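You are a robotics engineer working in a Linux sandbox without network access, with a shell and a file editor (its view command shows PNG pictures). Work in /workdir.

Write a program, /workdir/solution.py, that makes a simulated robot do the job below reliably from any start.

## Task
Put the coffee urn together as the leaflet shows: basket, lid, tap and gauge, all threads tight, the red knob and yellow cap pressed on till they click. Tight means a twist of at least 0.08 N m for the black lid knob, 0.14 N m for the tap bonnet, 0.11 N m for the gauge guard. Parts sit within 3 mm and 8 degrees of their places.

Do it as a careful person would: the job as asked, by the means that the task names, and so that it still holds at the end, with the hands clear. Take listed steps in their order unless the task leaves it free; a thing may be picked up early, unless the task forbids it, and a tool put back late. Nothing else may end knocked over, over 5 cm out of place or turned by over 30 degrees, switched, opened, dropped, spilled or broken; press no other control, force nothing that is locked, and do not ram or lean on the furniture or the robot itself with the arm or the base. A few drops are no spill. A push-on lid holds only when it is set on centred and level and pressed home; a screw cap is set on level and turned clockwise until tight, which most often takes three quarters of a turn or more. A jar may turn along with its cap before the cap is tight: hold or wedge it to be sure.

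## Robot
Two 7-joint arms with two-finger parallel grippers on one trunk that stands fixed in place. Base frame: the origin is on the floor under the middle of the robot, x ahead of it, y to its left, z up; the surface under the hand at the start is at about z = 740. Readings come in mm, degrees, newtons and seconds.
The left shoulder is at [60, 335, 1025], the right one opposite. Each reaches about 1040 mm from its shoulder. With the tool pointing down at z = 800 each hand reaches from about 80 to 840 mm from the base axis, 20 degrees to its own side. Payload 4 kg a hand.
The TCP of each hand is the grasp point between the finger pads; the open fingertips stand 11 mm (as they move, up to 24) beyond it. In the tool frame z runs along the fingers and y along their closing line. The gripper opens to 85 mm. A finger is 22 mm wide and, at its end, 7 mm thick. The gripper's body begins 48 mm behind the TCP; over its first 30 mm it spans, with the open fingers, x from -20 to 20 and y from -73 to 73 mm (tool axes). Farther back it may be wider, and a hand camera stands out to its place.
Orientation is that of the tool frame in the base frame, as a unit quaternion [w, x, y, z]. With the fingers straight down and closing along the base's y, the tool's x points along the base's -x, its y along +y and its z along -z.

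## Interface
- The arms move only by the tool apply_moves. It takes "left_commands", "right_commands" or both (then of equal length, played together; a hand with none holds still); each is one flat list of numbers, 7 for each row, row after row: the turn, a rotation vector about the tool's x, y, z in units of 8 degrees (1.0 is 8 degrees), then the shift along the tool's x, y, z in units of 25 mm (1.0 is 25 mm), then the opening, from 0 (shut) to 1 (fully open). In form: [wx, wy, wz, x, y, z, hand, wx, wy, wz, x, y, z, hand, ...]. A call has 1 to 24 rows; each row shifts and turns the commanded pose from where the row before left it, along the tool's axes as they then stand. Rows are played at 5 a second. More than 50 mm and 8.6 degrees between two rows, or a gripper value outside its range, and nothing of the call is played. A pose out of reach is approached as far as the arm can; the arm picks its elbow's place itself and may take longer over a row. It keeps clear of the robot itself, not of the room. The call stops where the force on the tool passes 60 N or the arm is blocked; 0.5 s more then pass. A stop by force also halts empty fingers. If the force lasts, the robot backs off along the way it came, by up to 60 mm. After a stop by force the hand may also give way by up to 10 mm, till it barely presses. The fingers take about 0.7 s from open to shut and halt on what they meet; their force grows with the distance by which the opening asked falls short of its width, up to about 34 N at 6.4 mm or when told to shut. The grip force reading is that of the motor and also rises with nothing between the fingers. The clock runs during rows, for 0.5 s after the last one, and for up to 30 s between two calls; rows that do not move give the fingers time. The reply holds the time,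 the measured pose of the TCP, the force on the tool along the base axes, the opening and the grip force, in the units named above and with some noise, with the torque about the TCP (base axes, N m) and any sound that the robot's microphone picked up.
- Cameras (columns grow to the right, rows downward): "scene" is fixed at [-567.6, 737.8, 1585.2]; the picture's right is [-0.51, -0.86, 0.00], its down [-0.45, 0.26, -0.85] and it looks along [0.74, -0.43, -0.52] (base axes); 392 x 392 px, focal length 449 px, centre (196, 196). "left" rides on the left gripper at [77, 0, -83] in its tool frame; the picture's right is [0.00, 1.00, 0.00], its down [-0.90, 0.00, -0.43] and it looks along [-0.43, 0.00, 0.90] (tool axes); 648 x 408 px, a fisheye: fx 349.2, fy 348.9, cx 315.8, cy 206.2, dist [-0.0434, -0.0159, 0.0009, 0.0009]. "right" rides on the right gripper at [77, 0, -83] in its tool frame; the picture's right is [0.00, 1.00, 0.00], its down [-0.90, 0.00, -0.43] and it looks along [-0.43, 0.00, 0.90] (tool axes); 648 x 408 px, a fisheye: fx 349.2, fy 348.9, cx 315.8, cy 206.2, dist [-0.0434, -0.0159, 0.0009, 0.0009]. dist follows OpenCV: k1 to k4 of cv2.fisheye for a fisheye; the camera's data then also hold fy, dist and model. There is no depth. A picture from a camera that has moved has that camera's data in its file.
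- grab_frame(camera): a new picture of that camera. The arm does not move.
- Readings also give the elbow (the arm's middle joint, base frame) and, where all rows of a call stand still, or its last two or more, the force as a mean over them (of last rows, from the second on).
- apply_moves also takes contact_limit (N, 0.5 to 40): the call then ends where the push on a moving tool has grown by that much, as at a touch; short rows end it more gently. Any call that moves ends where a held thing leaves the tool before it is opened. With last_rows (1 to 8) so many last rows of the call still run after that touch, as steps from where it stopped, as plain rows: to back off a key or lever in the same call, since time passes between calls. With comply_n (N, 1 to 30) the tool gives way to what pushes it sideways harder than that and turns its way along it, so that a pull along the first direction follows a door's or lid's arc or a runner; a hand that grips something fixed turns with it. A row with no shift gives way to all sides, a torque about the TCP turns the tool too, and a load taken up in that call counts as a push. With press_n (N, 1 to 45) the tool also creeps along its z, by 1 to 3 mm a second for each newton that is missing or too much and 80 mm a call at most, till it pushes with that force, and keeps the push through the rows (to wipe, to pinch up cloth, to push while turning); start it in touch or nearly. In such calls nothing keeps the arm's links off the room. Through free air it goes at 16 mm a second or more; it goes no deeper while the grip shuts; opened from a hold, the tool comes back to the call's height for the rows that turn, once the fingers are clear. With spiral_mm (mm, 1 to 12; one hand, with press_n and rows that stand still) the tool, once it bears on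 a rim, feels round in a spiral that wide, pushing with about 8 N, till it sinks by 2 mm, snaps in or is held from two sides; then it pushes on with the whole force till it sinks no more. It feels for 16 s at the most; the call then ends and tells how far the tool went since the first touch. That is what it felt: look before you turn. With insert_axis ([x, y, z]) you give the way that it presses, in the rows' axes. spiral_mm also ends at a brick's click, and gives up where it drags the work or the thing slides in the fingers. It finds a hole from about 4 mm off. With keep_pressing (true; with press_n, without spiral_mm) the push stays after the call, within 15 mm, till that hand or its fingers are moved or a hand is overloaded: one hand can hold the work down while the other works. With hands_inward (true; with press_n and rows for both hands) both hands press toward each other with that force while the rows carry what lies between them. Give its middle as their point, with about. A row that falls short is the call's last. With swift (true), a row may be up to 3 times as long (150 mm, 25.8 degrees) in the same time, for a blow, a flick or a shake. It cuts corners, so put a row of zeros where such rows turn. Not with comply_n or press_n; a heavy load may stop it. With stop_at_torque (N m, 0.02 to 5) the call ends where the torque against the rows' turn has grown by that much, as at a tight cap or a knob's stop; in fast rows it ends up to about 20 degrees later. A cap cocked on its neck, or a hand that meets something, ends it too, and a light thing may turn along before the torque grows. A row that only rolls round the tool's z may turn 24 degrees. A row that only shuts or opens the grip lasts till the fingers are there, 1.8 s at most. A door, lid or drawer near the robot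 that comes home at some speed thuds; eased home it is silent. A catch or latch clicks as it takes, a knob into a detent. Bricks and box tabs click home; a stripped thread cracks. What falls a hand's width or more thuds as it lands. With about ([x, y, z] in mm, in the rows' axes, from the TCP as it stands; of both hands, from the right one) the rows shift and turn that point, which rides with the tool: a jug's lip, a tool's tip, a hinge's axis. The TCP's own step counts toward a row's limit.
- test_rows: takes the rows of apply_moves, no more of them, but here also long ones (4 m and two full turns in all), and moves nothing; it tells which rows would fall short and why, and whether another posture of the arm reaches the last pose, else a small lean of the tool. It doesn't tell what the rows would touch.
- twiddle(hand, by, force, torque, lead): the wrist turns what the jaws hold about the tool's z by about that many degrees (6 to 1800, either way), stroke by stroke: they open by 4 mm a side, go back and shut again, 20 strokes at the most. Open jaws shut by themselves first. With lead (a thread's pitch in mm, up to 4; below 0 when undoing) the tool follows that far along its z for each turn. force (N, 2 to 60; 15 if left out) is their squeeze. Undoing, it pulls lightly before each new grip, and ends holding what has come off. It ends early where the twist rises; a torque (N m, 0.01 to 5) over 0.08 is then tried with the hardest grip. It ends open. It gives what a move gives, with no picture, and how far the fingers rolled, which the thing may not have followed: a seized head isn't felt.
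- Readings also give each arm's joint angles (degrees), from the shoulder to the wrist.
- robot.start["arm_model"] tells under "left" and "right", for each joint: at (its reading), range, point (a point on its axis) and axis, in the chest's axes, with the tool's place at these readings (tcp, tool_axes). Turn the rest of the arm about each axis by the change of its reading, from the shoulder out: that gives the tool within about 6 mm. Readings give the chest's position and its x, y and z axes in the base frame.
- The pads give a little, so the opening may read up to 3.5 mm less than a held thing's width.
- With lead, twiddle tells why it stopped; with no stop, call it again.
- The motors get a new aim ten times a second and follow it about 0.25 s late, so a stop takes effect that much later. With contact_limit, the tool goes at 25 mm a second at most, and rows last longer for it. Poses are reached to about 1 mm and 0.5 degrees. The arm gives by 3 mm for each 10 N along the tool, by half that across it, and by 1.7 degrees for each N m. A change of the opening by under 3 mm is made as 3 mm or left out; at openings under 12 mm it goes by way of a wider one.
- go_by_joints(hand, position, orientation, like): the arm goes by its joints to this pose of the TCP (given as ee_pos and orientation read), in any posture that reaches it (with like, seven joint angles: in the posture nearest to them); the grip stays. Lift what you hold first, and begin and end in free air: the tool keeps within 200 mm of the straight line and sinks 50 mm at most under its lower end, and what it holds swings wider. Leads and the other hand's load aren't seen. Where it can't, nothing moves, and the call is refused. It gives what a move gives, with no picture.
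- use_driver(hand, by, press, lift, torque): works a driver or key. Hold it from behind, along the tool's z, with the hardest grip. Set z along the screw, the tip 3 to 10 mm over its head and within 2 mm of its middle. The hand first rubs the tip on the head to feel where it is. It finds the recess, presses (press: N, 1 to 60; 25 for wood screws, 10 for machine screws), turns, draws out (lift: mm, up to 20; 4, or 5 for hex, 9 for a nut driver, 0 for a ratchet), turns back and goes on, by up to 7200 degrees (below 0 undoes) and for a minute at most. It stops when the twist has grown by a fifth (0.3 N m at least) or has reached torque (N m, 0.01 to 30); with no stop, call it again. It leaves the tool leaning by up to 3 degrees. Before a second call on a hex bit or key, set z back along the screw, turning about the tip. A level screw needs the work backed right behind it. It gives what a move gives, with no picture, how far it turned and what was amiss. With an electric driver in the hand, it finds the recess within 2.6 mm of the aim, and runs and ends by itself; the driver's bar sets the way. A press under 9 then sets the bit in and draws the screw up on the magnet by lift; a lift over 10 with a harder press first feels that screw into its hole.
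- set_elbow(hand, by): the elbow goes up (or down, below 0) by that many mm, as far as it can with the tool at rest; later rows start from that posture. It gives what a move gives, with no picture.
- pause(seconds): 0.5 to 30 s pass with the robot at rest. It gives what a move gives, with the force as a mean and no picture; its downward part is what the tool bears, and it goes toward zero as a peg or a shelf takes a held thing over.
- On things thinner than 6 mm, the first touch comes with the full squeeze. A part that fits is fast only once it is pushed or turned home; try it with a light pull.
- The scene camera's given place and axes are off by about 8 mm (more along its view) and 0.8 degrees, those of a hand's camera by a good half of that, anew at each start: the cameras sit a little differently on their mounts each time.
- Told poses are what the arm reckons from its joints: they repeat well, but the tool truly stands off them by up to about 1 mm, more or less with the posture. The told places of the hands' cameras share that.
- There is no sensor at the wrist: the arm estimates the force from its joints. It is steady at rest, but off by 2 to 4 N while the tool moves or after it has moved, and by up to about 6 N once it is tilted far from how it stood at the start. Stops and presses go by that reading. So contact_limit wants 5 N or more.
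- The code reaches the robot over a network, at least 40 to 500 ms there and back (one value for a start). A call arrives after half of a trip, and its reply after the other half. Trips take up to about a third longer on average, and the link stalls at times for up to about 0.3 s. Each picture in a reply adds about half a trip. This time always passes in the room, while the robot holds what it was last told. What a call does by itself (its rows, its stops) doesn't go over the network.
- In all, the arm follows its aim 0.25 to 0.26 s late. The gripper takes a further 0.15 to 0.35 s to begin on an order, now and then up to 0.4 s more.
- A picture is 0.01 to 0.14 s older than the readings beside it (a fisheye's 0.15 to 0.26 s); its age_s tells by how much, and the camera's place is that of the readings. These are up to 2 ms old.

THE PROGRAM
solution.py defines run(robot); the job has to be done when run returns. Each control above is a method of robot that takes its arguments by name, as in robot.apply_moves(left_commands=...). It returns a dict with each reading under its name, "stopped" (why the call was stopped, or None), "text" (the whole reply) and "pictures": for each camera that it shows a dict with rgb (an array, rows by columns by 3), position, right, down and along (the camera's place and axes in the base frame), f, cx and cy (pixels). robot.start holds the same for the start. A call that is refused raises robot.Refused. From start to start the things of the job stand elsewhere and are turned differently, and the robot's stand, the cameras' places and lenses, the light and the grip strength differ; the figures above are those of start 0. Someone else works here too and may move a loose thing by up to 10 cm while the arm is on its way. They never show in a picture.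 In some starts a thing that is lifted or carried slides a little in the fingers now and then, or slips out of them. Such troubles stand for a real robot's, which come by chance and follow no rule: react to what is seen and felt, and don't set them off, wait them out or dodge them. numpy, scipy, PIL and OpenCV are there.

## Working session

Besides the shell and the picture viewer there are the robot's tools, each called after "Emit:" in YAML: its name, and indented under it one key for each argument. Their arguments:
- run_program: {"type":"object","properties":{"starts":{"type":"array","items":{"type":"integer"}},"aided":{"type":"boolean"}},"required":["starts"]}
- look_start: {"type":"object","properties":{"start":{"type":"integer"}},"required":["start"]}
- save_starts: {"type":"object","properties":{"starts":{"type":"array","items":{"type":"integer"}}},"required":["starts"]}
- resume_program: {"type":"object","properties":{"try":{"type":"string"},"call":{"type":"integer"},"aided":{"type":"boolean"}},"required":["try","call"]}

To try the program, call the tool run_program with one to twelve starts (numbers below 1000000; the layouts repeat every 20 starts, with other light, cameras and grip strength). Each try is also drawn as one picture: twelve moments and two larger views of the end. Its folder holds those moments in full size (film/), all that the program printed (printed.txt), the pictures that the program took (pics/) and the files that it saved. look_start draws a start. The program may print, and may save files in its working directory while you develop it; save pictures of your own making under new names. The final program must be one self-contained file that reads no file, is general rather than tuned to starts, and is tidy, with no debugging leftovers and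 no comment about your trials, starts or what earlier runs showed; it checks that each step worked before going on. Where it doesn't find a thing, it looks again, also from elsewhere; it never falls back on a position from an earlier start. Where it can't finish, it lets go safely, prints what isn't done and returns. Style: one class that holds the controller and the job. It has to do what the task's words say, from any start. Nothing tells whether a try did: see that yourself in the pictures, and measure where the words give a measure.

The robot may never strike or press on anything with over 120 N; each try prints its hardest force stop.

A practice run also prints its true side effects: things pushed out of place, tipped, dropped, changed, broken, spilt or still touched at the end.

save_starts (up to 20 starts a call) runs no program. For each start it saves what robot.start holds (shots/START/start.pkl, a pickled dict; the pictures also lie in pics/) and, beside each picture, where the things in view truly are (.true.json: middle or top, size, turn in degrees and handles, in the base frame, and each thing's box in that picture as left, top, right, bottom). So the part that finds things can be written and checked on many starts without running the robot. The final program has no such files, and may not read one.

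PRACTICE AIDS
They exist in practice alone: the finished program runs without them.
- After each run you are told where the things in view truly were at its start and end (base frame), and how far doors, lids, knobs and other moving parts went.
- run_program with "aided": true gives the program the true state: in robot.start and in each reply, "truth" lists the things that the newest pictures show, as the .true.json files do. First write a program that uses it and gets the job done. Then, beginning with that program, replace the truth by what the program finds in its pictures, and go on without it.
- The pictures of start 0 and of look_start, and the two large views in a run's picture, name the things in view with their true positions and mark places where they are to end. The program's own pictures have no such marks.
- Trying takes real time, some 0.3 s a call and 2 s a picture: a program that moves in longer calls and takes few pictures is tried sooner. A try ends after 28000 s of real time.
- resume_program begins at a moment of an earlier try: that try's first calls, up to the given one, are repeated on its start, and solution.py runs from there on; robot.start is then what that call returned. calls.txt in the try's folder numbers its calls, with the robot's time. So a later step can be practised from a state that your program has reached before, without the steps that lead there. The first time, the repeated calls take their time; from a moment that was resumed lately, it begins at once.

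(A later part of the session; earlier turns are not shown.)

Emit:
run_program:
  starts: [81,84,89,95,82,85,87,91,92,93,97,98]
  aided: true

```text
start 81: the program ran to its end; ended at 626 s after 356 calls; force stops 0; side effects: none; picture: runs/032_start81/film.png
truly, at the start (base frame, mm): coffee urn body middle [567.0, -45.0, 847.0], turned -100.0 degrees; pump tube middle [655.0, 190.0, 827.0], turned -89.0 degrees; wide basket spring middle [525.0, -241.0, 756.0], turned -90.0 degrees; coffee basket middle [475.0, 211.0, 769.0], turned -89.0 degrees; mesh filter middle [467.0, 355.0, 756.0], turned -89.0 degrees; water spreader middle [615.0, -276.0, 753.0], turned -90.0 degrees; urn lid middle [650.0, 322.0, 766.0], turned -13.0 degrees; seat cup middle [415.0, -241.0, 754.0], turned -90.0 degrees; tap stem middle [415.0, -306.0, 776.0], turned -90.0 degrees; narrow tap spring middle [459.0, -526.0, 750.0], turned -123.0 degrees; gauge seal middle [439.0, -398.0, 749.0], turned -156.0 degrees; gauge tube middle [640.0, -381.0, 807.0], turned -90.0 degrees; black lid knob middle [556.0, -458.0, 759.0], turned 20.0 degrees; tap bonnet middle [490.0, -301.0, 756.0], turned -90.0 degrees; red tap knob middle [485.0, -366.0, 760.0], turned -90.0 degrees; gauge guard middle [613.0, -437.0, 810.0], turned -172.0 degrees
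truly, at the end (base frame, mm): coffee urn body middle [528.0, -66.0, 847.0], turned 60.0 degrees; pump tube middle [497.0, -47.0, 868.0], turned -126.0 degrees; coffee basket middle [497.0, -47.0, 911.0], turned -130.0 degrees; water spreader middle [497.0, -48.0, 943.0], turned -57.0 degrees; urn lid middle [650.0, 321.0, 766.0], turned -9.0 degrees; seat cup middle [415.0, -241.0, 754.0], turned -90.0 degrees; tap stem middle [415.0, -306.0, 776.0], turned -90.0 degrees; narrow tap spring middle [459.0, -526.0, 750.0], turned -123.0 degrees; gauge seal middle [439.0, -398.0, 749.0], turned -156.0 degrees; gauge tube middle [640.0, -381.0, 807.0], turned -90.0 degrees; black lid knob middle [640.0, -264.0, 759.0], turned -7.0 degrees; tap bonnet middle [490.0, -301.0, 756.0], turned -90.0 degrees; red tap knob middle [485.0, -366.0, 760.0], turned -90.0 degrees; gauge guard middle [613.0, -437.0, 810.0], turned -172.0 degrees; gauge cap middle [522.0, -531.0, 750.0], turned 8.0 degrees; urn tap tray middle [525.0, -341.0, 755.0], turned -90.0 degrees

start 84: the program ran to its end; ended at 1181 s after 677 calls; force stops 0; side effects: none; picture: runs/032_start84/film.png
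truly, at the start (base frame, mm): coffee urn body middle [484.0, 58.0, 847.0], turned -167.0 degrees; pump tube middle [558.0, 285.0, 827.0], turned -95.0 degrees; wide basket spring middle [475.0, -141.0, 756.0], turned -90.0 degrees; coffee basket middle [381.0, 326.0, 769.0], turned -95.0 degrees; mesh filter middle [389.0, 469.0, 756.0], turned -95.0 degrees; water spreader middle [565.0, -176.0, 753.0], turned -90.0 degrees; urn lid middle [549.0, 429.0, 766.0], turned -95.0 degrees; seat cup middle [365.0, -141.0, 754.0], turned -90.0 degrees; tap stem middle [365.0, -206.0, 776.0], turned -90.0 degrees; narrow tap spring middle [316.0, -422.0, 750.0], turned -139.0 degrees; gauge seal middle [399.0, -435.0, 744.0], turned -107.0 degrees; gauge tube middle [590.0, -281.0, 807.0], turned -90.0 degrees; black lid knob middle [533.0, -330.0, 759.0], turned 70.0 degrees; tap bonnet middle [440.0, -201.0, 756.0], turned -90.0 degrees; red tap knob middle [435.0, -266.0, 760.0], turned -90.0 degrees; gauge guard middle [529.0, -424.0, 753.0], turned 159.0 degrees
truly, at the end (base frame, mm): coffee urn body middle [522.0, 3.0, 847.0], turned 62.0 degrees; urn lid middle [491.0, 20.0, 967.0], turned -133.0 degrees; seat cup middle [610.0, -44.0, 821.0], turned -101.0 degrees; tap stem middle [610.0, -44.0, 849.0], turned -119.0 degrees; narrow tap spring middle [611.0, -45.0, 843.0], turned -170.0 degrees; gauge seal middle [522.0, -93.0, 816.0], turned 169.0 degrees; gauge tube middle [521.0, -93.0, 883.0], turned -164.0 degrees; black lid knob middle [491.0, 20.0, 991.0], turned 123.0 degrees; tap bonnet middle [610.0, -44.0, 847.0], turned -149.0 degrees; red tap knob middle [610.0, -44.0, 883.0], turned -119.0 degrees; gauge guard middle [522.0, -93.0, 887.0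], turned -8.0 degrees; gauge cap middle [522.0, -93.0, 956.0], turned 118.0 degrees; urn lid tray middle [477.0, 385.0, 746.0], turned -95.0 degrees; urn tap tray middle [475.0, -241.0, 755.0], turned -90.0 degrees

start 89: the program ran to its end; ended at 1254 s after 690 calls; force stops 0; side effects: none; picture: runs/032_start89/film.png
truly, at the start (base frame, mm): coffee urn body middle [475.0, -41.0, 847.0], turned -77.0 degrees; pump tube middle [617.0, 181.0, 827.0], turned -89.0 degrees; wide basket spring middle [525.0, -241.0, 756.0], turned -90.0 degrees; coffee basket middle [436.0, 204.0, 769.0], turned -89.0 degrees; mesh filter middle [429.0, 348.0, 756.0], turned -89.0 degrees; water spreader middle [615.0, -276.0, 753.0], turned -90.0 degrees; urn lid middle [592.0, 324.0, 766.0], turned -89.0 degrees; seat cup middle [415.0, -241.0, 754.0], turned -90.0 degrees; tap stem middle [415.0, -306.0, 776.0], turned -90.0 degrees; narrow tap spring middle [391.0, -517.0, 750.0], turned -1.0 degrees; gauge seal middle [398.0, -388.0, 749.0], turned -61.0 degrees; gauge tube middle [640.0, -381.0, 807.0], turned -90.0 degrees; black lid knob middle [676.0, -532.0, 754.0], turned -26.0 degrees; tap bonnet middle [490.0, -301.0, 756.0], turned -90.0 degrees; red tap knob middle [485.0, -366.0, 760.0], turned -90.0 degrees; gauge guard middle [615.0, -418.0, 760.0], turned 46.0 degrees
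truly, at the end (base frame, mm): coffee urn body middle [530.0, -50.0, 847.0], turned 61.0 degrees; urn lid middle [499.0, -32.0, 967.0], turned -133.0 degrees; seat cup middle [617.0, -99.0, 821.0], turned -97.0 degrees; tap stem middle [617.0, -99.0, 849.0], turned -119.0 degrees; narrow tap spring middle [617.0, -98.0, 843.0], turned -32.0 degrees; gauge seal middle [528.0, -146.0, 816.0], turned -147.0 degrees; gauge tube middle [528.0, -146.0, 883.0], turned -166.0 degrees; black lid knob middle [499.0, -32.0, 991.0], turned 6.0 degrees; tap bonnet middle [617.0, -98.0, 847.0], turned -145.0 degrees; red tap knob middle [617.0, -99.0, 883.0], turned -119.0 degrees; gauge guard middle [528.0, -146.0, 887.0], turned -168.0 degrees; gauge cap middle [528.0, -146.0, 956.0], turned -102.0 degrees; urn tap tray middle [525.0, -341.0, 755.0], turned -90.0 degrees; urn lid tray middle [525.0, 273.0, 746.0], turned -89.0 degrees

start 95: the program ran to its end; ended at 2901 s after 1368 calls; force stops 0; side effects: none; picture: runs/032_start95/film.png
truly, at the start (base frame, mm): coffee urn body middle [639.0, 9.0, 847.0], turned -179.0 degrees; pump tube middle [713.0, 210.0, 827.0], turned -95.0 degrees; wide basket spring middle [625.0, -191.0, 756.0], turned -90.0 degrees; coffee basket middle [536.0, 252.0, 769.0], turned -95.0 degrees; mesh filter middle [545.0, 395.0, 756.0], turned -95.0 degrees; water spreader middle [715.0, -226.0, 753.0], turned -90.0 degrees; urn lid middle [705.0, 354.0, 766.0], turned -95.0 degrees; seat cup middle [515.0, -191.0, 754.0], turned -90.0 degrees; tap stem middle [515.0, -256.0, 776.0], turned -90.0 degrees; narrow tap spring middle [557.0, -459.0, 746.0], turned -179.0 degrees; gauge seal middle [622.0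, -494.0, 744.0], turned 73.0 degrees; gauge tube middle [740.0, -331.0, 807.0], turned -90.0 degrees; black lid knob middle [673.0, -346.0, 759.0], turned 23.0 degrees; tap bonnet middle [590.0, -251.0, 756.0], turned -90.0 degrees; red tap knob middle [585.0, -316.0, 760.0], turned -90.0 degrees; gauge guard middle [770.0, -406.0, 810.0], turned -157.0 degrees
truly, at the end (base frame, mm): coffee urn body middle [528.0, -46.0, 847.0], turned 61.0 degrees; urn lid middle [496.0, -28.0, 967.0], turned 177.0 degrees; seat cup middle [614.0, -95.0, 821.0], turned -56.0 degrees; tap stem middle [614.0, -94.0, 849.0], turned -123.0 degrees; narrow tap spring middle [691.0, -282.0, 751.0], turned -180.0 degrees; gauge seal middle [622.0, -494.0, 744.0], turned 73.0 degrees; gauge tube middle [740.0, -331.0, 807.0], turned -90.0 degrees; black lid knob middle [496.0, -28.0, 991.0], turned -44.0 degrees; tap bonnet middle [590.0, -251.0, 756.0], turned -90.0 degrees; red tap knob middle [585.0, -316.0, 760.0], turned -90.0 degrees; gauge guard middle [770.0, -406.0, 810.0], turned -157.0 degrees; gauge cap middle [563.0, -384.0, 754.0], turned -169.0 degrees; urn lid tray middle [632.0, 311.0, 746.0], turned -95.0 degrees; urn tap tray middle [625.0, -291.0, 755.0], turned -90.0 degrees

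start 82: the program ran to its end; ended at 1438 s after 760 calls; force stops 0; side effects: none; picture: runs/032_start82/film.png
truly, at the start (base frame, mm): coffee urn body middle [512.0, 7.0, 847.0], turned 3.0 degrees; pump tube middle [623.0, 226.0, 827.0], turned -101.0 degrees; wide basket spring middle [525.0, -191.0, 756.0], turned -90.0 degrees; coffee basket middle [451.0, 283.0, 769.0], turned -101.0 degrees; mesh filter middle [473.0, 426.0, 756.0], turned -101.0 degrees; water spreader middle [615.0, -226.0, 753.0], turned -90.0 degrees; urn lid middle [628.0, 370.0, 766.0], turned -101.0 degrees; seat cup middle [415.0, -191.0, 754.0], turned -90.0 degrees; tap stem middle [415.0, -256.0, 776.0], turned -90.0 degrees; narrow tap spring middle [424.0, -357.0, 755.0], turned -170.0 degrees; gauge seal middle [393.0, -357.0, 749.0], turned 144.0 degrees; gauge tube middle [640.0, -331.0, 807.0], turned -90.0 degrees; black lid knob middle [658.0, -478.0, 754.0], turned 95.0 degrees; tap bonnet middle [490.0, -251.0, 756.0], turned -90.0 degrees; red tap knob middle [485.0, -316.0, 760.0], turned -90.0 degrees; gauge guard middle [598.0, -403.0, 757.0], turned 68.0 degrees
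truly, at the end (base frame, mm): coffee urn body middle [525.0, 28.0, 847.0], turned 57.0 degrees; urn lid middle [495.0, 48.0, 967.0], turned -157.0 degrees; seat cup middle [609.0, -26.0, 821.0], turned -108.0 degrees; tap stem middle [609.0, -26.0, 849.0], turned -120.0 degrees; narrow tap spring middle [609.0, -26.0, 843.0], turned 139.0 degrees; gauge seal middle [517.0, -67.0, 816.0], turned 116.0 degrees; gauge tube middle [516.0, -67.0, 883.0], turned -156.0 degrees; black lid knob middle [495.0, 48.0, 991.0], turned 159.0 degrees; tap bonnet middle [609.0, -26.0, 847.0], turned -158.0 degrees; red tap knob middle [609.0, -26.0, 883.0], turned -122.0 degrees; gauge guard middle [517.0, -68.0, 887.0], turned 140.0 degrees; gauge cap middle [517.0, -68.0, 956.0], turned 4.0 degrees; urn lid tray middle [552.0, 334.0, 746.0], turned -101.0 degrees; urn tap tray middle [525.0, -291.0, 755.0], turned -90.0 degrees

start 85: the program ran to its end; ended at 1224 s after 710 calls; force stops 0; side effects: none; picture: runs/032_start85/film.png
truly, at the start (base frame, mm): coffee urn body middle [517.0, -87.0, 847.0], turned 4.0 degrees; pump tube middle [601.0, 133.0, 827.0], turned -105.0 degrees; wide basket spring middle [525.0, -291.0, 756.0], turned -90.0 degrees; coffee basket middle [433.0, 204.0, 769.0], turned -105.0 degrees; mesh filter middle [466.0, 344.0, 756.0], turned -105.0 degrees; water spreader middle [615.0, -326.0, 753.0], turned -90.0 degrees; urn lid middle [616.0, 277.0, 766.0], turned -105.0 degrees; seat cup middle [415.0, -291.0, 754.0], turned -90.0 degrees; tap stem middle [415.0, -356.0, 776.0], turned -90.0 degrees; narrow tap spring middle [503.0, -497.0, 755.0], turned -117.0 degrees; gauge seal middle [434.0, -467.0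, 749.0], turned 73.0 degrees; gauge tube middle [640.0, -431.0, 807.0], turned -90.0 degrees; black lid knob middle [612.0, -582.0, 754.0], turned 6.0 degrees; tap bonnet middle [490.0, -351.0, 756.0], turned -90.0 degrees; red tap knob middle [485.0, -416.0, 760.0], turned -90.0 degrees; gauge guard middle [578.0, -445.0, 757.0], turned -40.0 degrees
truly, at the end (base frame, mm): coffee urn body middle [526.0, -72.0, 847.0], turned 61.0 degrees; urn lid middle [496.0, -54.0, 967.0], turned -147.0 degrees; seat cup middle [613.0, -120.0, 821.0], turned -95.0 degrees; tap stem middle [613.0, -121.0, 849.0], turned -121.0 degrees; narrow tap spring middle [613.0, -121.0, 843.0], turned -141.0 degrees; gauge seal middle [524.0, -168.0, 816.0], turned -11.0 degrees; gauge tube middle [524.0, -169.0, 883.0], turned -166.0 degrees; black lid knob middle [496.0, -54.0, 991.0], turned 38.0 degrees; tap bonnet middle [613.0, -120.0, 847.0], turned -142.0 degrees; red tap knob middle [613.0, -121.0, 883.0], turned -112.0 degrees; gauge guard middle [524.0, -168.0, 887.0], turned 143.0 degrees; gauge cap middle [524.0, -168.0, 956.0], turned -45.0 degrees; urn tap tray middle [525.0, -391.0, 755.0], turned -90.0 degrees; urn lid tray middle [538.0, 246.0, 746.0], turned -105.0 degrees

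start 87: the program ran to its end; ended at 1214 s after 685 calls; force stops 0; side effects: none; picture: runs/032_start87/film.png
truly, at the start (base frame, mm): coffee urn body middle [535.0, 62.0, 847.0], turned 113.0 degrees; pump tube middle [565.0, 276.0, 827.0], turned -90.0 degrees; wide basket spring middle [475.0, -141.0, 756.0], turned -90.0 degrees; coffee basket middle [385.0, 301.0, 769.0], turned -90.0 degrees; mesh filter middle [380.0, 445.0, 756.0], turned -90.0 degrees; water spreader middle [565.0, -176.0, 753.0], turned -90.0 degrees; urn lid middle [543.0, 419.0, 766.0], turned -90.0 degrees; seat cup middle [365.0, -141.0, 754.0], turned -90.0 degrees; tap stem middle [365.0, -206.0, 776.0], turned -90.0 degrees; narrow tap spring middle [386.0, -294.0, 755.0], turned -136.0 degrees; gauge seal middle [344.0, -427.0, 744.0], turned -126.0 degrees; gauge tube middle [590.0, -281.0, 807.0], turned -90.0 degrees; black lid knob middle [608.0, -413.0, 754.0], turned -119.0 degrees; tap bonnet middle [440.0, -201.0, 756.0], turned -90.0 degrees; red tap knob middle [435.0, -266.0, 760.0], turned -90.0 degrees; gauge guard middle [534.0, -348.0, 758.0], turned 164.0 degrees
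truly, at the end (base frame, mm): coffee urn body middle [525.0, 30.0, 847.0], turned 57.0 degrees; urn lid middle [496.0, 49.0, 967.0], turned -131.0 degrees; seat cup middle [609.0, -24.0, 821.0], turned -102.0 degrees; tap stem middle [609.0, -23.0, 849.0], turned -123.0 degrees; narrow tap spring middle [609.0, -23.0, 843.0], turned -168.0 degrees; gauge seal middle [517.0, -65.0, 816.0], turned 161.0 degrees; gauge tube middle [517.0, -65.0, 883.0], turned -169.0 degrees; black lid knob middle [496.0, 49.0, 991.0], turned -144.0 degrees; tap bonnet middle [609.0, -24.0, 847.0], turned -152.0 degrees; red tap knob middle [609.0, -23.0, 883.0], turned -123.0 degrees; gauge guard middle [516.0, -65.0, 887.0], turned 141.0 degrees; gauge cap middle [516.0, -65.0, 956.0], turned -99.0 degrees; urn lid tray middle [475.0, 369.0, 746.0], turned -90.0 degrees; urn tap tray middle [475.0, -241.0, 755.0], turned -90.0 degrees

start 91: the program ran to its end; ended at 1434 s after 682 calls; force stops 0; side effects: none; picture: runs/032_start91/film.png
truly, at the start (base frame, mm): coffee urn body middle [572.0, 57.0, 847.0], turned -88.0 degrees; pump tube middle [669.0, 291.0, 827.0], turned -84.0 degrees; wide basket spring middle [575.0, -141.0, 756.0], turned -90.0 degrees; coffee basket middle [488.0, 298.0, 769.0], turned -84.0 degrees; mesh filter middle [468.0, 440.0, 756.0], turned -84.0 degrees; water spreader middle [665.0, -176.0, 753.0], turned -90.0 degrees; urn lid middle [633.0, 431.0, 766.0], turned -84.0 degrees; seat cup middle [465.0, -141.0, 754.0], turned -90.0 degrees; tap stem middle [465.0, -206.0, 776.0], turned -90.0 degrees; narrow tap spring middle [479.0, -439.0, 750.0], turned 26.0 degrees; gauge seal middle [438.0, -331.0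, 749.0], turned -177.0 degrees; gauge tube middle [690.0, -281.0, 807.0], turned -90.0 degrees; black lid knob middle [641.0, -426.0, 754.0], turned 135.0 degrees; tap bonnet middle [540.0, -201.0, 756.0], turned -90.0 degrees; red tap knob middle [535.0, -266.0, 760.0], turned -90.0 degrees; gauge guard middle [621.0, -338.0, 757.0], turned 50.0 degrees
truly, at the end (base frame, mm): coffee urn body middle [529.0, 47.0, 847.0], turned 60.0 degrees; urn lid middle [499.0, 64.0, 967.0], turned -155.0 degrees; seat cup middle [615.0, -4.0, 821.0], turned -102.0 degrees; tap stem middle [615.0, -4.0, 849.0], turned -121.0 degrees; narrow tap spring middle [615.0, -3.0, 843.0], turned -7.0 degrees; gauge seal middle [524.0, -49.0, 816.0], turned 110.0 degrees; gauge tube middle [524.0, -50.0, 883.0], turned -167.0 degrees; black lid knob middle [499.0, 64.0, 991.0], turned 124.0 degrees; tap bonnet middle [615.0, -4.0, 847.0], turned -149.0 degrees; red tap knob middle [615.0, -4.0, 883.0], turned -90.0 degrees; gauge guard middle [525.0, -49.0, 887.0], turned 148.0 degrees; gauge cap middle [525.0, -49.0, 956.0], turned -180.0 degrees; urn lid tray middle [570.0, 375.0, 746.0], turned -84.0 degrees; urn tap tray middle [575.0, -240.0, 755.0], turned -90.0 degrees

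start 92: the program ran to its end; ended at 1629 s after 879 calls; force stops 0; side effects: none; picture: runs/032_start92/film.png
truly, at the start (base frame, mm): coffee urn body middle [433.0, 5.0, 847.0], turned -99.0 degrees; pump tube middle [594.0, 244.0, 827.0], turned -92.0 degrees; wide basket spring middle [475.0, -191.0, 756.0], turned -90.0 degrees; coffee basket middle [415.0, 276.0, 769.0], turned -92.0 degrees; mesh filter middle [416.0, 420.0, 756.0], turned -92.0 degrees; water spreader middle [565.0, -226.0, 753.0], turned -90.0 degrees; urn lid middle [586.0, 376.0, 766.0], turned 86.0 degrees; seat cup middle [365.0, -191.0, 754.0], turned -90.0 degrees; tap stem middle [365.0, -256.0, 776.0], turned -90.0 degrees; narrow tap spring middle [321.0, -333.0, 755.0], turned -149.0 degrees; gauge seal middle [450.0, -472.0, 744.0], turned -21.0 degrees; gauge tube middle [590.0, -331.0, 807.0], turned -90.0 degrees; black lid knob middle [515.0, -346.0, 759.0], turned -10.0 degrees; tap bonnet middle [440.0, -251.0, 756.0], turned -90.0 degrees; red tap knob middle [435.0, -316.0, 760.0], turned -90.0 degrees; gauge guard middle [537.0, -386.0, 758.0], turned 30.0 degrees
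truly, at the end (base frame, mm): coffee urn body middle [525.0, -20.0, 847.0], turned 59.0 degrees; urn lid middle [495.0, -1.0, 967.0], turned 32.0 degrees; seat cup middle [610.0, -71.0, 821.0], turned -100.0 degrees; tap stem middle [610.0, -71.0, 849.0], turned -115.0 degrees; narrow tap spring middle [610.0, -71.0, 843.0], turned -96.0 degrees; gauge seal middle [520.0, -116.0, 816.0], turned -150.0 degrees; gauge tube middle [544.0, -183.0, 755.0], turned 53.0 degrees; black lid knob middle [495.0, -1.0, 991.0], turned 57.0 degrees; tap bonnet middle [611.0, -71.0, 847.0], turned -158.0 degrees; red tap knob middle [610.0, -71.0, 883.0], turned -120.0 degrees; gauge guard middle [692.0, -284.0, 752.0], turned 174.0 degrees; gauge cap middle [314.0, -455.0, 750.0], turned -6.0 degrees; urn lid tray middle [507.0, 340.0, 746.0], turned -92.0 degrees; urn tap tray middle [475.0, -291.0, 755.0], turned -90.0 degrees

start 93: the program ran to its end; ended at 1516 s after 705 calls; force stops 0; side effects: none; picture: runs/032_start93/film.png
truly, at the start (base frame, mm): coffee urn body middle [498.0, -39.0, 847.0], turned -3.0 degrees; pump tube middle [554.0, 188.0, 827.0], turned -92.0 degrees; wide basket spring middle [475.0, -241.0, 756.0], turned -90.0 degrees; coffee basket middle [375.0, 219.0, 769.0], turned -92.0 degrees; mesh filter middle [368.0, 355.0, 756.0], turned 85.0 degrees; water spreader middle [565.0, -276.0, 753.0], turned -90.0 degrees; urn lid middle [537.0, 331.0, 766.0], turned -92.0 degrees; seat cup middle [365.0, -241.0, 754.0], turned -90.0 degrees; tap stem middle [365.0, -306.0, 776.0], turned -90.0 degrees; narrow tap spring middle [340.0, -432.0, 755.0], turned -76.0 degrees; gauge seal middle [348.0, -527.0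, 744.0], turned -53.0 degrees; gauge tube middle [590.0, -381.0, 807.0], turned -90.0 degrees; black lid knob middle [518.0, -517.0, 754.0], turned 12.0 degrees; tap bonnet middle [440.0, -301.0, 756.0], turned -90.0 degrees; red tap knob middle [435.0, -366.0, 760.0], turned -90.0 degrees; gauge guard middle [512.0, -391.0, 758.0], turned -106.0 degrees
truly, at the end (base frame, mm): coffee urn body middle [527.0, -19.0, 847.0], turned 62.0 degrees; urn lid middle [496.0, -2.0, 967.0], turned -127.0 degrees; seat cup middle [615.0, -66.0, 821.0], turned -102.0 degrees; tap stem middle [615.0, -67.0, 849.0], turned -118.0 degrees; narrow tap spring middle [614.0, -66.0, 843.0], turned -121.0 degrees; gauge seal middle [526.0, -115.0, 816.0], turned -137.0 degrees; gauge tube middle [526.0, -116.0, 883.0], turned -157.0 degrees; black lid knob middle [496.0, -2.0, 991.0], turned 112.0 degrees; tap bonnet middle [615.0, -66.0, 847.0], turned -144.0 degrees; red tap knob middle [615.0, -67.0, 883.0], turned -118.0 degrees; gauge guard middle [526.0, -115.0, 887.0], turned 148.0 degrees; gauge cap middle [526.0, -115.0, 956.0], turned -75.0 degrees; urn tap tray middle [475.0, -341.0, 755.0], turned -90.0 degrees; urn lid tray middle [467.0, 284.0, 746.0], turned -92.0 degrees

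start 97: the program ran to its end; ended at 1243 s after 733 calls; force stops 0; side effects: none; picture: runs/032_start97/film.png
truly, at the start (base frame, mm): coffee urn body middle [547.0, -28.0, 847.0], turned -97.0 degrees; pump tube middle [606.0, 186.0, 827.0], turned -90.0 degrees; wide basket spring middle [525.0, -241.0, 756.0], turned -90.0 degrees; coffee basket middle [426.0, 211.0, 769.0], turned -90.0 degrees; mesh filter middle [421.0, 355.0, 756.0], turned -90.0 degrees; water spreader middle [615.0, -276.0, 753.0], turned -90.0 degrees; urn lid middle [584.0, 329.0, 766.0], turned -90.0 degrees; seat cup middle [415.0, -241.0, 754.0], turned -90.0 degrees; tap stem middle [415.0, -306.0, 776.0], turned -90.0 degrees; narrow tap spring middle [435.0, -528.0, 750.0], turned 124.0 degrees; gauge seal middle [370.0, -517.0, 744.0], turned -124.0 degrees; gauge tube middle [640.0, -381.0, 807.0], turned -90.0 degrees; black lid knob middle [578.0, -525.0, 754.0], turned 52.0 degrees; tap bonnet middle [490.0, -301.0, 756.0], turned -90.0 degrees; red tap knob middle [485.0, -366.0, 760.0], turned -90.0 degrees; gauge guard middle [592.0, -451.0, 758.0], turned -18.0 degrees
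truly, at the end (base frame, mm): coffee urn body middle [528.0, -48.0, 847.0], turned 60.0 degrees; urn lid middle [498.0, -30.0, 967.0], turned -136.0 degrees; seat cup middle [614.0, -98.0, 821.0], turned -103.0 degrees; tap stem middle [614.0, -98.0, 849.0], turned -119.0 degrees; narrow tap spring middle [614.0, -97.0, 843.0], turned 89.0 degrees; gauge seal middle [524.0, -144.0, 816.0], turned 124.0 degrees; gauge tube middle [524.0, -144.0, 883.0], turned -166.0 degrees; black lid knob middle [498.0, -30.0, 991.0], turned 81.0 degrees; tap bonnet middle [614.0, -98.0, 847.0], turned -146.0 degrees; red tap knob middle [614.0, -98.0, 883.0], turned -120.0 degrees; gauge guard middle [524.0, -144.0, 887.0], turned 145.0 degrees; gauge cap middle [524.0, -144.0, 956.0], turned 118.0 degrees; urn tap tray middle [525.0, -341.0, 755.0], turned -90.0 degrees; urn lid tray middle [516.0, 279.0, 746.0], turned -90.0 degrees

start 98: the program ran to its end; ended at 1798 s after 1072 calls; force stops 0; side effects: none; picture: runs/032_start98/film.png
truly, at the start (base frame, mm): coffee urn body middle [587.0, 25.0, 847.0], turned -179.0 degrees; pump tube middle [634.0, 238.0, 827.0], turned -84.0 degrees; wide basket spring middle [539.0, -187.0, 756.0], turned -90.0 degrees; coffee basket middle [453.0, 245.0, 769.0], turned -84.0 degrees; mesh filter middle [434.0, 388.0, 756.0], turned -84.0 degrees; water spreader middle [629.0, -222.0, 753.0], turned -90.0 degrees; urn lid middle [598.0, 378.0, 766.0], turned -84.0 degrees; seat cup middle [429.0, -188.0, 754.0], turned -90.0 degrees; tap stem middle [429.0, -253.0, 776.0], turned -90.0 degrees; narrow tap spring middle [484.0, -349.0, 755.0], turned -31.0 degrees; gauge seal middle [509.0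, -490.0, 744.0], turned -97.0 degrees; gauge tube middle [655.0, -327.0, 807.0], turned -90.0 degrees; black lid knob middle [609.0, -382.0, 759.0], turned -18.0 degrees; tap bonnet middle [504.0, -248.0, 756.0], turned -90.0 degrees; red tap knob middle [500.0, -313.0, 760.0], turned -90.0 degrees; gauge guard middle [612.0, -475.0, 753.0], turned 15.0 degrees
truly, at the end (base frame, mm): coffee urn body middle [527.0, -23.0, 847.0], turned 58.0 degrees; urn lid middle [496.0, -4.0, 967.0], turned -120.0 degrees; seat cup middle [611.0, -77.0, 821.0], turned -143.0 degrees; tap stem middle [611.0, -77.0, 849.0], turned -121.0 degrees; narrow tap spring middle [612.0, -77.0, 843.0], turned -123.0 degrees; gauge seal middle [520.0, -119.0, 818.0], turned -177.0 degrees; gauge tube middle [520.0, -119.0, 884.0], turned 178.0 degrees; black lid knob middle [496.0, -4.0, 991.0], turned 43.0 degrees; tap bonnet middle [612.0, -77.0, 847.0], turned -152.0 degrees; red tap knob middle [611.0, -77.0, 883.0], turned -122.0 degrees; gauge guard middle [520.0, -119.0, 887.0], turned 139.0 degrees; gauge cap middle [520.0, -119.0, 956.0], turned 83.0 degrees; urn lid tray middle [536.0, 322.0, 746.0], turned -84.0 degrees; urn tap tray middle [539.0, -286.0, 755.0], turned -90.0 degrees
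```

```bash
cd /workdir && for d in runs/032_*; do echo "#### $d"; grep -E 'TRUE|MISS|again|UNFIN|END|ADOPTED|STOP|Stopped|NOT SEATED' $d/printed.txt | grep -v -E 'MOVED coffee urn body .* t [12][0-9][0-9]\.' | cut -c1-170 | awk '{k=substr($0,1,38); c[k]++; if(c[k]<=3) print}'; done
```

```text
#### runs/032_start81
      STOP stopped in row 6 (left hand): the held thing left the tool; the commanded pose is now the measured one 482.3 w 0.0 36.0
urn lid: the left arm was stopped on its way (stopped in row 6 (left hand): the held thing left the tool; the commanded pose is now the measured one); trying again
black lid knob: the urn lid is not where it was; trying again
UNFINISHED the urn is not to be found
Stopped: the urn is not to be found. Not fitted: black lid knob, seat cup, tap stem, narrow tap spring, tap bonnet, red tap knob, gauge seal, gauge tube, gauge guard, gau
   TRUE INHAND black lid knob [ 0.08 -0.19  0.42] tilt 12 t 601.2
END t 625.5 fitted 6
#### runs/032_start82
   TRUE INHAND urn lid [-0.07  0.29  2.41] tilt 0 t 460.0
   TRUE INHAND gauge guard [ 0.8   0.28 -0.6 ] tilt 78 t 1173.8
   TRUE INHAND gauge guard [ 0.24  0.43 -0.88] tilt 49 t 1227.1
END t 1437.6 fitted 16
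#### runs/032_start84
   TRUE INHAND gauge guard [ 1.06 -0.48 -0.52] tilt 104 t 947.4
   TRUE INHAND gauge guard [-0.16 -0.44  1.48] tilt 49 t 996.4
END t 1180.5 fitted 16
#### runs/032_start85
   TRUE INHAND urn lid [-0.95  0.28 -0.13] tilt 8 t 424.4
   ADOPTED
   TRUE INHAND gauge guard [ 0.59  0.65 -0.08] tilt 104 t 967.2
   TRUE INHAND gauge guard [-1.66  0.19  1.35] tilt 49 t 1016.4
END t 1224.2 fitted 16
#### runs/032_start87
black lid knob: something is in the fingers' way at the black lid knob; trying again
   TRUE INHAND red tap knob [-1.66 -0.56  0.18] tilt 2 t 870.4
   TRUE INHAND gauge guard [ 0.18 -0.84 -0.39] tilt 104 t 963.1
   TRUE INHAND gauge guard [-1.75 -0.13  0.7 ] tilt 49 t 1014.2
   TRUE INHAND gauge guard [-1.72  0.56  0.22] tilt 0 t 1057.1
END t 1213.5 fitted 16
#### runs/032_start89
   TRUE INHAND urn lid [1.62 0.08 0.22] tilt 0 t 451.2
   TRUE INHAND gauge guard [-0.08  0.39 -1.82] tilt 78 t 1004.4
   TRUE INHAND gauge guard [-0.38  0.03  1.09] tilt 49 t 1058.0
END t 1254.4 fitted 16
#### runs/032_start91
   TRUE INHAND pump tube [ 1.06 -0.58  1.13] tilt 0 t 304.8
   TRUE INHAND seat cup [-0.12  0.17 -0.14] tilt 2 t 716.8
   TRUE INHAND red tap knob [-0.56  0.07 -0.02] tilt 2 t 1018.4
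   TRUE INHAND gauge guard [-0.13 -0.56  0.44] tilt 81 t 1148.5
   TRUE INHAND gauge guard [ 0.29 -0.29  0.54] tilt 50 t 1205.6
END t 1433.8 fitted 16
#### runs/032_start92
   TRUE INHAND mesh filter [ 0.87  0.98 -0.99] tilt 0 t 359.4
   TRUE MOVED gauge guard [ 537. -386.  758.] -> [534.0, -381.0, 757.0] tilt 92 z[735.0, 780.0] t 395.6
   TRUE INHAND seat cup [-1.61 -0.62  0.4 ] tilt 0 t 603.2
   TRUE INHAND gauge guard [-0.11 -0.46  0.94] tilt 80 t 989.2
      STOP stopped in row 1 (right hand): the arm was blocked (forearm on something outside); the commanded pose is now the measured one 1025.7 w 0.0 37.1
gauge guard: something is in the fingers' way at the gauge guard; trying again
   TRUE INHAND gauge guard [-1.07 -1.07 -0.15] tilt 104 t 1061.7
      STOP stopped in row 1 (right hand): the arm was blocked (forearm on something outside); the commanded pose is now the measured one 1098.7 w 0.0 37.1
gauge guard: something is in the fingers' way at the gauge guard; trying again
   TRUE INHAND gauge guard [-0.44 -0.59  0.35] tilt 80 t 1133.6
      STOP stopped in row 1 (right hand): the arm was blocked (forearm on something outside); the commanded pose is now the measured one 1169.4 w 0.0 37.1
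gauge guard: something is in the fingers' way at the gauge guard; trying again
   TRUE INHAND gauge guard [-1.45 -0.62  0.18] tilt 81 t 1206.0
   TRUE MOVED gauge tube [ 522. -115.  883.] -> [544.0, -183.0, 755.0] tilt 94 z[742.0, 768.0] t 1255.2
   TRUE INHAND gauge guard [-1.23 -0.34  0.97] tilt 80 t 1276.8
   TRUE INHAND gauge guard [-1.49 -0.51  0.01] tilt 104 t 1323.6
   TRUE INHAND gauge guard [-1.07 -0.98  0.42] tilt 104 t 1395.1
      STOP stopped in row 2 (right hand): the arm was blocked (forearm on something outside); the commanded pose is now the measured one 1430.6 w 0.0 37.1
   TRUE INHAND gauge guard [-1.56 -0.87  0.49] tilt 104 t 1465.9
   TRUE INHAND gauge guard [-0.68 -0.11  1.22] tilt 80 t 1510.2
      STOP stopped in row 2 (right hand): the arm was blocked (forearm on something outside); the commanded pose is now the measured one 1546.4 w 0.0 37.1
   TRUE INHAND gauge guard [-0.87 -0.17  0.49] tilt 80 t 1581.2
      STOP stopped in row 2 (right hand): the arm was blocked (forearm on something outside); the commanded pose is now the measured one 1615.2 w 0.0 37.1
UNFINISHED the gauge guard could not be fitted
Stopped: the gauge guard could not be fitted. Not fitted: gauge guard, gauge cap.
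END t 1629.3 fitted 14
#### runs/032_start93
   TRUE MOVED coffee basket [375. 219. 769.] -> [420.0, 213.0, 769.0] tilt 0 z[745.0, 793.0] t 358.4
coffee basket: the coffee basket is no longer where it was seen; trying again
   TRUE INHAND gauge guard [-1.47  0.64 -0.06] tilt 104 t 1187.3
   TRUE INHAND gauge guard [-0.66  0.6   0.63] tilt 50 t 1245.2
END t 1515.5 fitted 16
#### runs/032_start95
   TRUE INHAND narrow tap spring [ 0.37 -0.19  0.87] tilt 78 t 654.4
      STOP stopped in row 2 (right hand): the arm was blocked (forearm on something outside); the commanded pose is now the measured one 734.8 w 38.0 30.0
narrow tap spring: something is in the fingers' way at the narrow tap spring; trying again
narrow tap spring: the narrow tap spring is no longer where it was seen; trying again
   TRUE INHAND narrow tap spring [ 0.41 -0.04  0.34] tilt 102 t 1071.7
   TRUE INHAND narrow tap spring [-0.81  0.4   0.81] tilt 78 t 1246.3
   TRUE INHAND narrow tap spring [ 0.14 -0.26  0.84] tilt 78 t 1408.5
narrow tap spring: something is in the fingers' way at the narrow tap spring; trying again
      STOP stopped in row 2 (right hand): the arm was blocked (hand on something outside); the commanded pose is now the measured one 1728.8 w 38.0 85.2
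   TRUE INHAND narrow tap spring [0.07 0.12 0.27] tilt 78 t 1814.7
      STOP stopped in row 2 (right hand): the arm was blocked (hand on something outside); the commanded pose is now the measured one 1915.3 w 38.0 85.2
narrow tap spring: something is in the fingers' way at the narrow tap spring; trying again
   TRUE INHAND narrow tap spring [-1.27  0.2   0.79] tilt 78 t 2494.6
UNFINISHED the narrow tap spring is not to be found
Stopped: the narrow tap spring is not to be found. Not fitted: narrow tap spring, tap bonnet, red tap knob, gauge seal, gauge tube, gauge guard, gauge cap.
END t 2901.1 fitted 9
#### runs/032_start97
   TRUE MOVED gauge guard [ 592. -451.  758.] -> [594.0, -447.0, 757.0] tilt 92 z[735.0, 780.0] t 301.9
   TRUE INHAND urn lid [ 0.41 -0.16 -1.14] tilt 6 t 457.5
   TRUE MOVED urn lid [498. -30. 972.] -> [498.0, -30.0, 967.0] tilt 0 z[946.0, 989.0] t 606.4
   TRUE INHAND gauge guard [-0.34  0.19  0.57] tilt 81 t 978.9
   TRUE INHAND gauge guard [0.28 0.07 0.76] tilt 49 t 1029.3
END t 1243.3 fitted 16
#### runs/032_start98
   TRUE INHAND water spreader [ 2.47 -0.53 -0.2 ] tilt 0 t 390.6
   TRUE INHAND urn lid [-1.23  0.11  1.14] tilt 0 t 426.8
   TRUE MOVED black lid knob [ 609. -382.  759.] -> [624.0, -317.0, 759.0] tilt 0 z[745.0, 773.0] t 447.4
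black lid knob: the black lid knob is no longer where it was seen; trying again
   TRUE INHAND black lid knob [ 1.66  0.06 -0.1 ] tilt 3 t 475.9
   TRUE INHAND black lid knob [ 3.65  0.18 -3.51] tilt 0 t 512.0
   TRUE INHAND tap stem [ 1.11 -1.   -1.3 ] tilt 0 t 680.7
   TRUE INHAND narrow tap spring [ 0.78 -1.44 -0.04] tilt 0 t 715.9
   TRUE INHAND red tap knob [-0.47 -0.74  0.04] tilt 2 t 916.0
   TRUE INHAND gauge tube [-0.56 -0.97 -1.29] tilt 0 t 1028.1
   TRUE INHAND gauge tube [ 1.45 -0.23 -1.03] tilt 12 t 1053.6
gauge tube: the gauge tube does not go into its place; trying again
   NOT SEATED gauge tube [651.0, -197.0, 807.0] tilt 0 z[745.0, 869.0] want 821
   TRUE INHAND gauge tube [ 1.62 -0.52  0.17] tilt 13 t 1144.8
gauge tube: the gauge tube does not go into its place; trying again
   NOT SEATED gauge tube [651.0, -197.0, 807.0] tilt 0 z[745.0, 869.0] want 821
   TRUE INHAND gauge tube [ 2.08 -0.59 -0.64] tilt 12 t 1235.9
gauge tube: the gauge tube does not go into its place; trying again
   NOT SEATED gauge tube [651.0, -199.0, 807.0] tilt 0 z[745.0, 869.0] want 821
   TRUE INHAND gauge tube [ 1.16 -0.35 -2.43] tilt 0 t 1281.5
   TRUE INHAND gauge tube [ 0.85 -0.48 -2.47] tilt 1 t 1300.3
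   TRUE INHAND gauge tube [ 2.13 -0.42 -2.56] tilt 11 t 1325.8
   NOT SEATED gauge tube [648.0, -196.0, 807.0] tilt 1 z[745.0, 869.0] want 821
   TRUE INHAND gauge tube [ 1.63  0.13 -0.73] tilt 12 t 1417.1
   NOT SEATED gauge tube [651.0, -198.0, 807.0] tilt 0 z[745.0, 869.0] want 821
   TRUE INHAND gauge tube [-2.02 -0.82  0.08] tilt 1 t 1463.4
   TRUE INHAND gauge tube [-1.49 -0.59 -0.63] tilt 1 t 1482.3
   TRUE INHAND gauge guard [ 1.94 -0.09  0.32] tilt 81 t 1517.9
   TRUE INHAND gauge guard [1.71 0.06 0.93] tilt 49 t 1566.4
   TRUE INHAND gauge guard [-1.6  -0.03  0.84] tilt 1 t 1611.4
   TRUE INHAND gauge cap [ 0.04 -0.89 -0.33] tilt 2 t 1751.1
END t 1797.5 fitted 16
```

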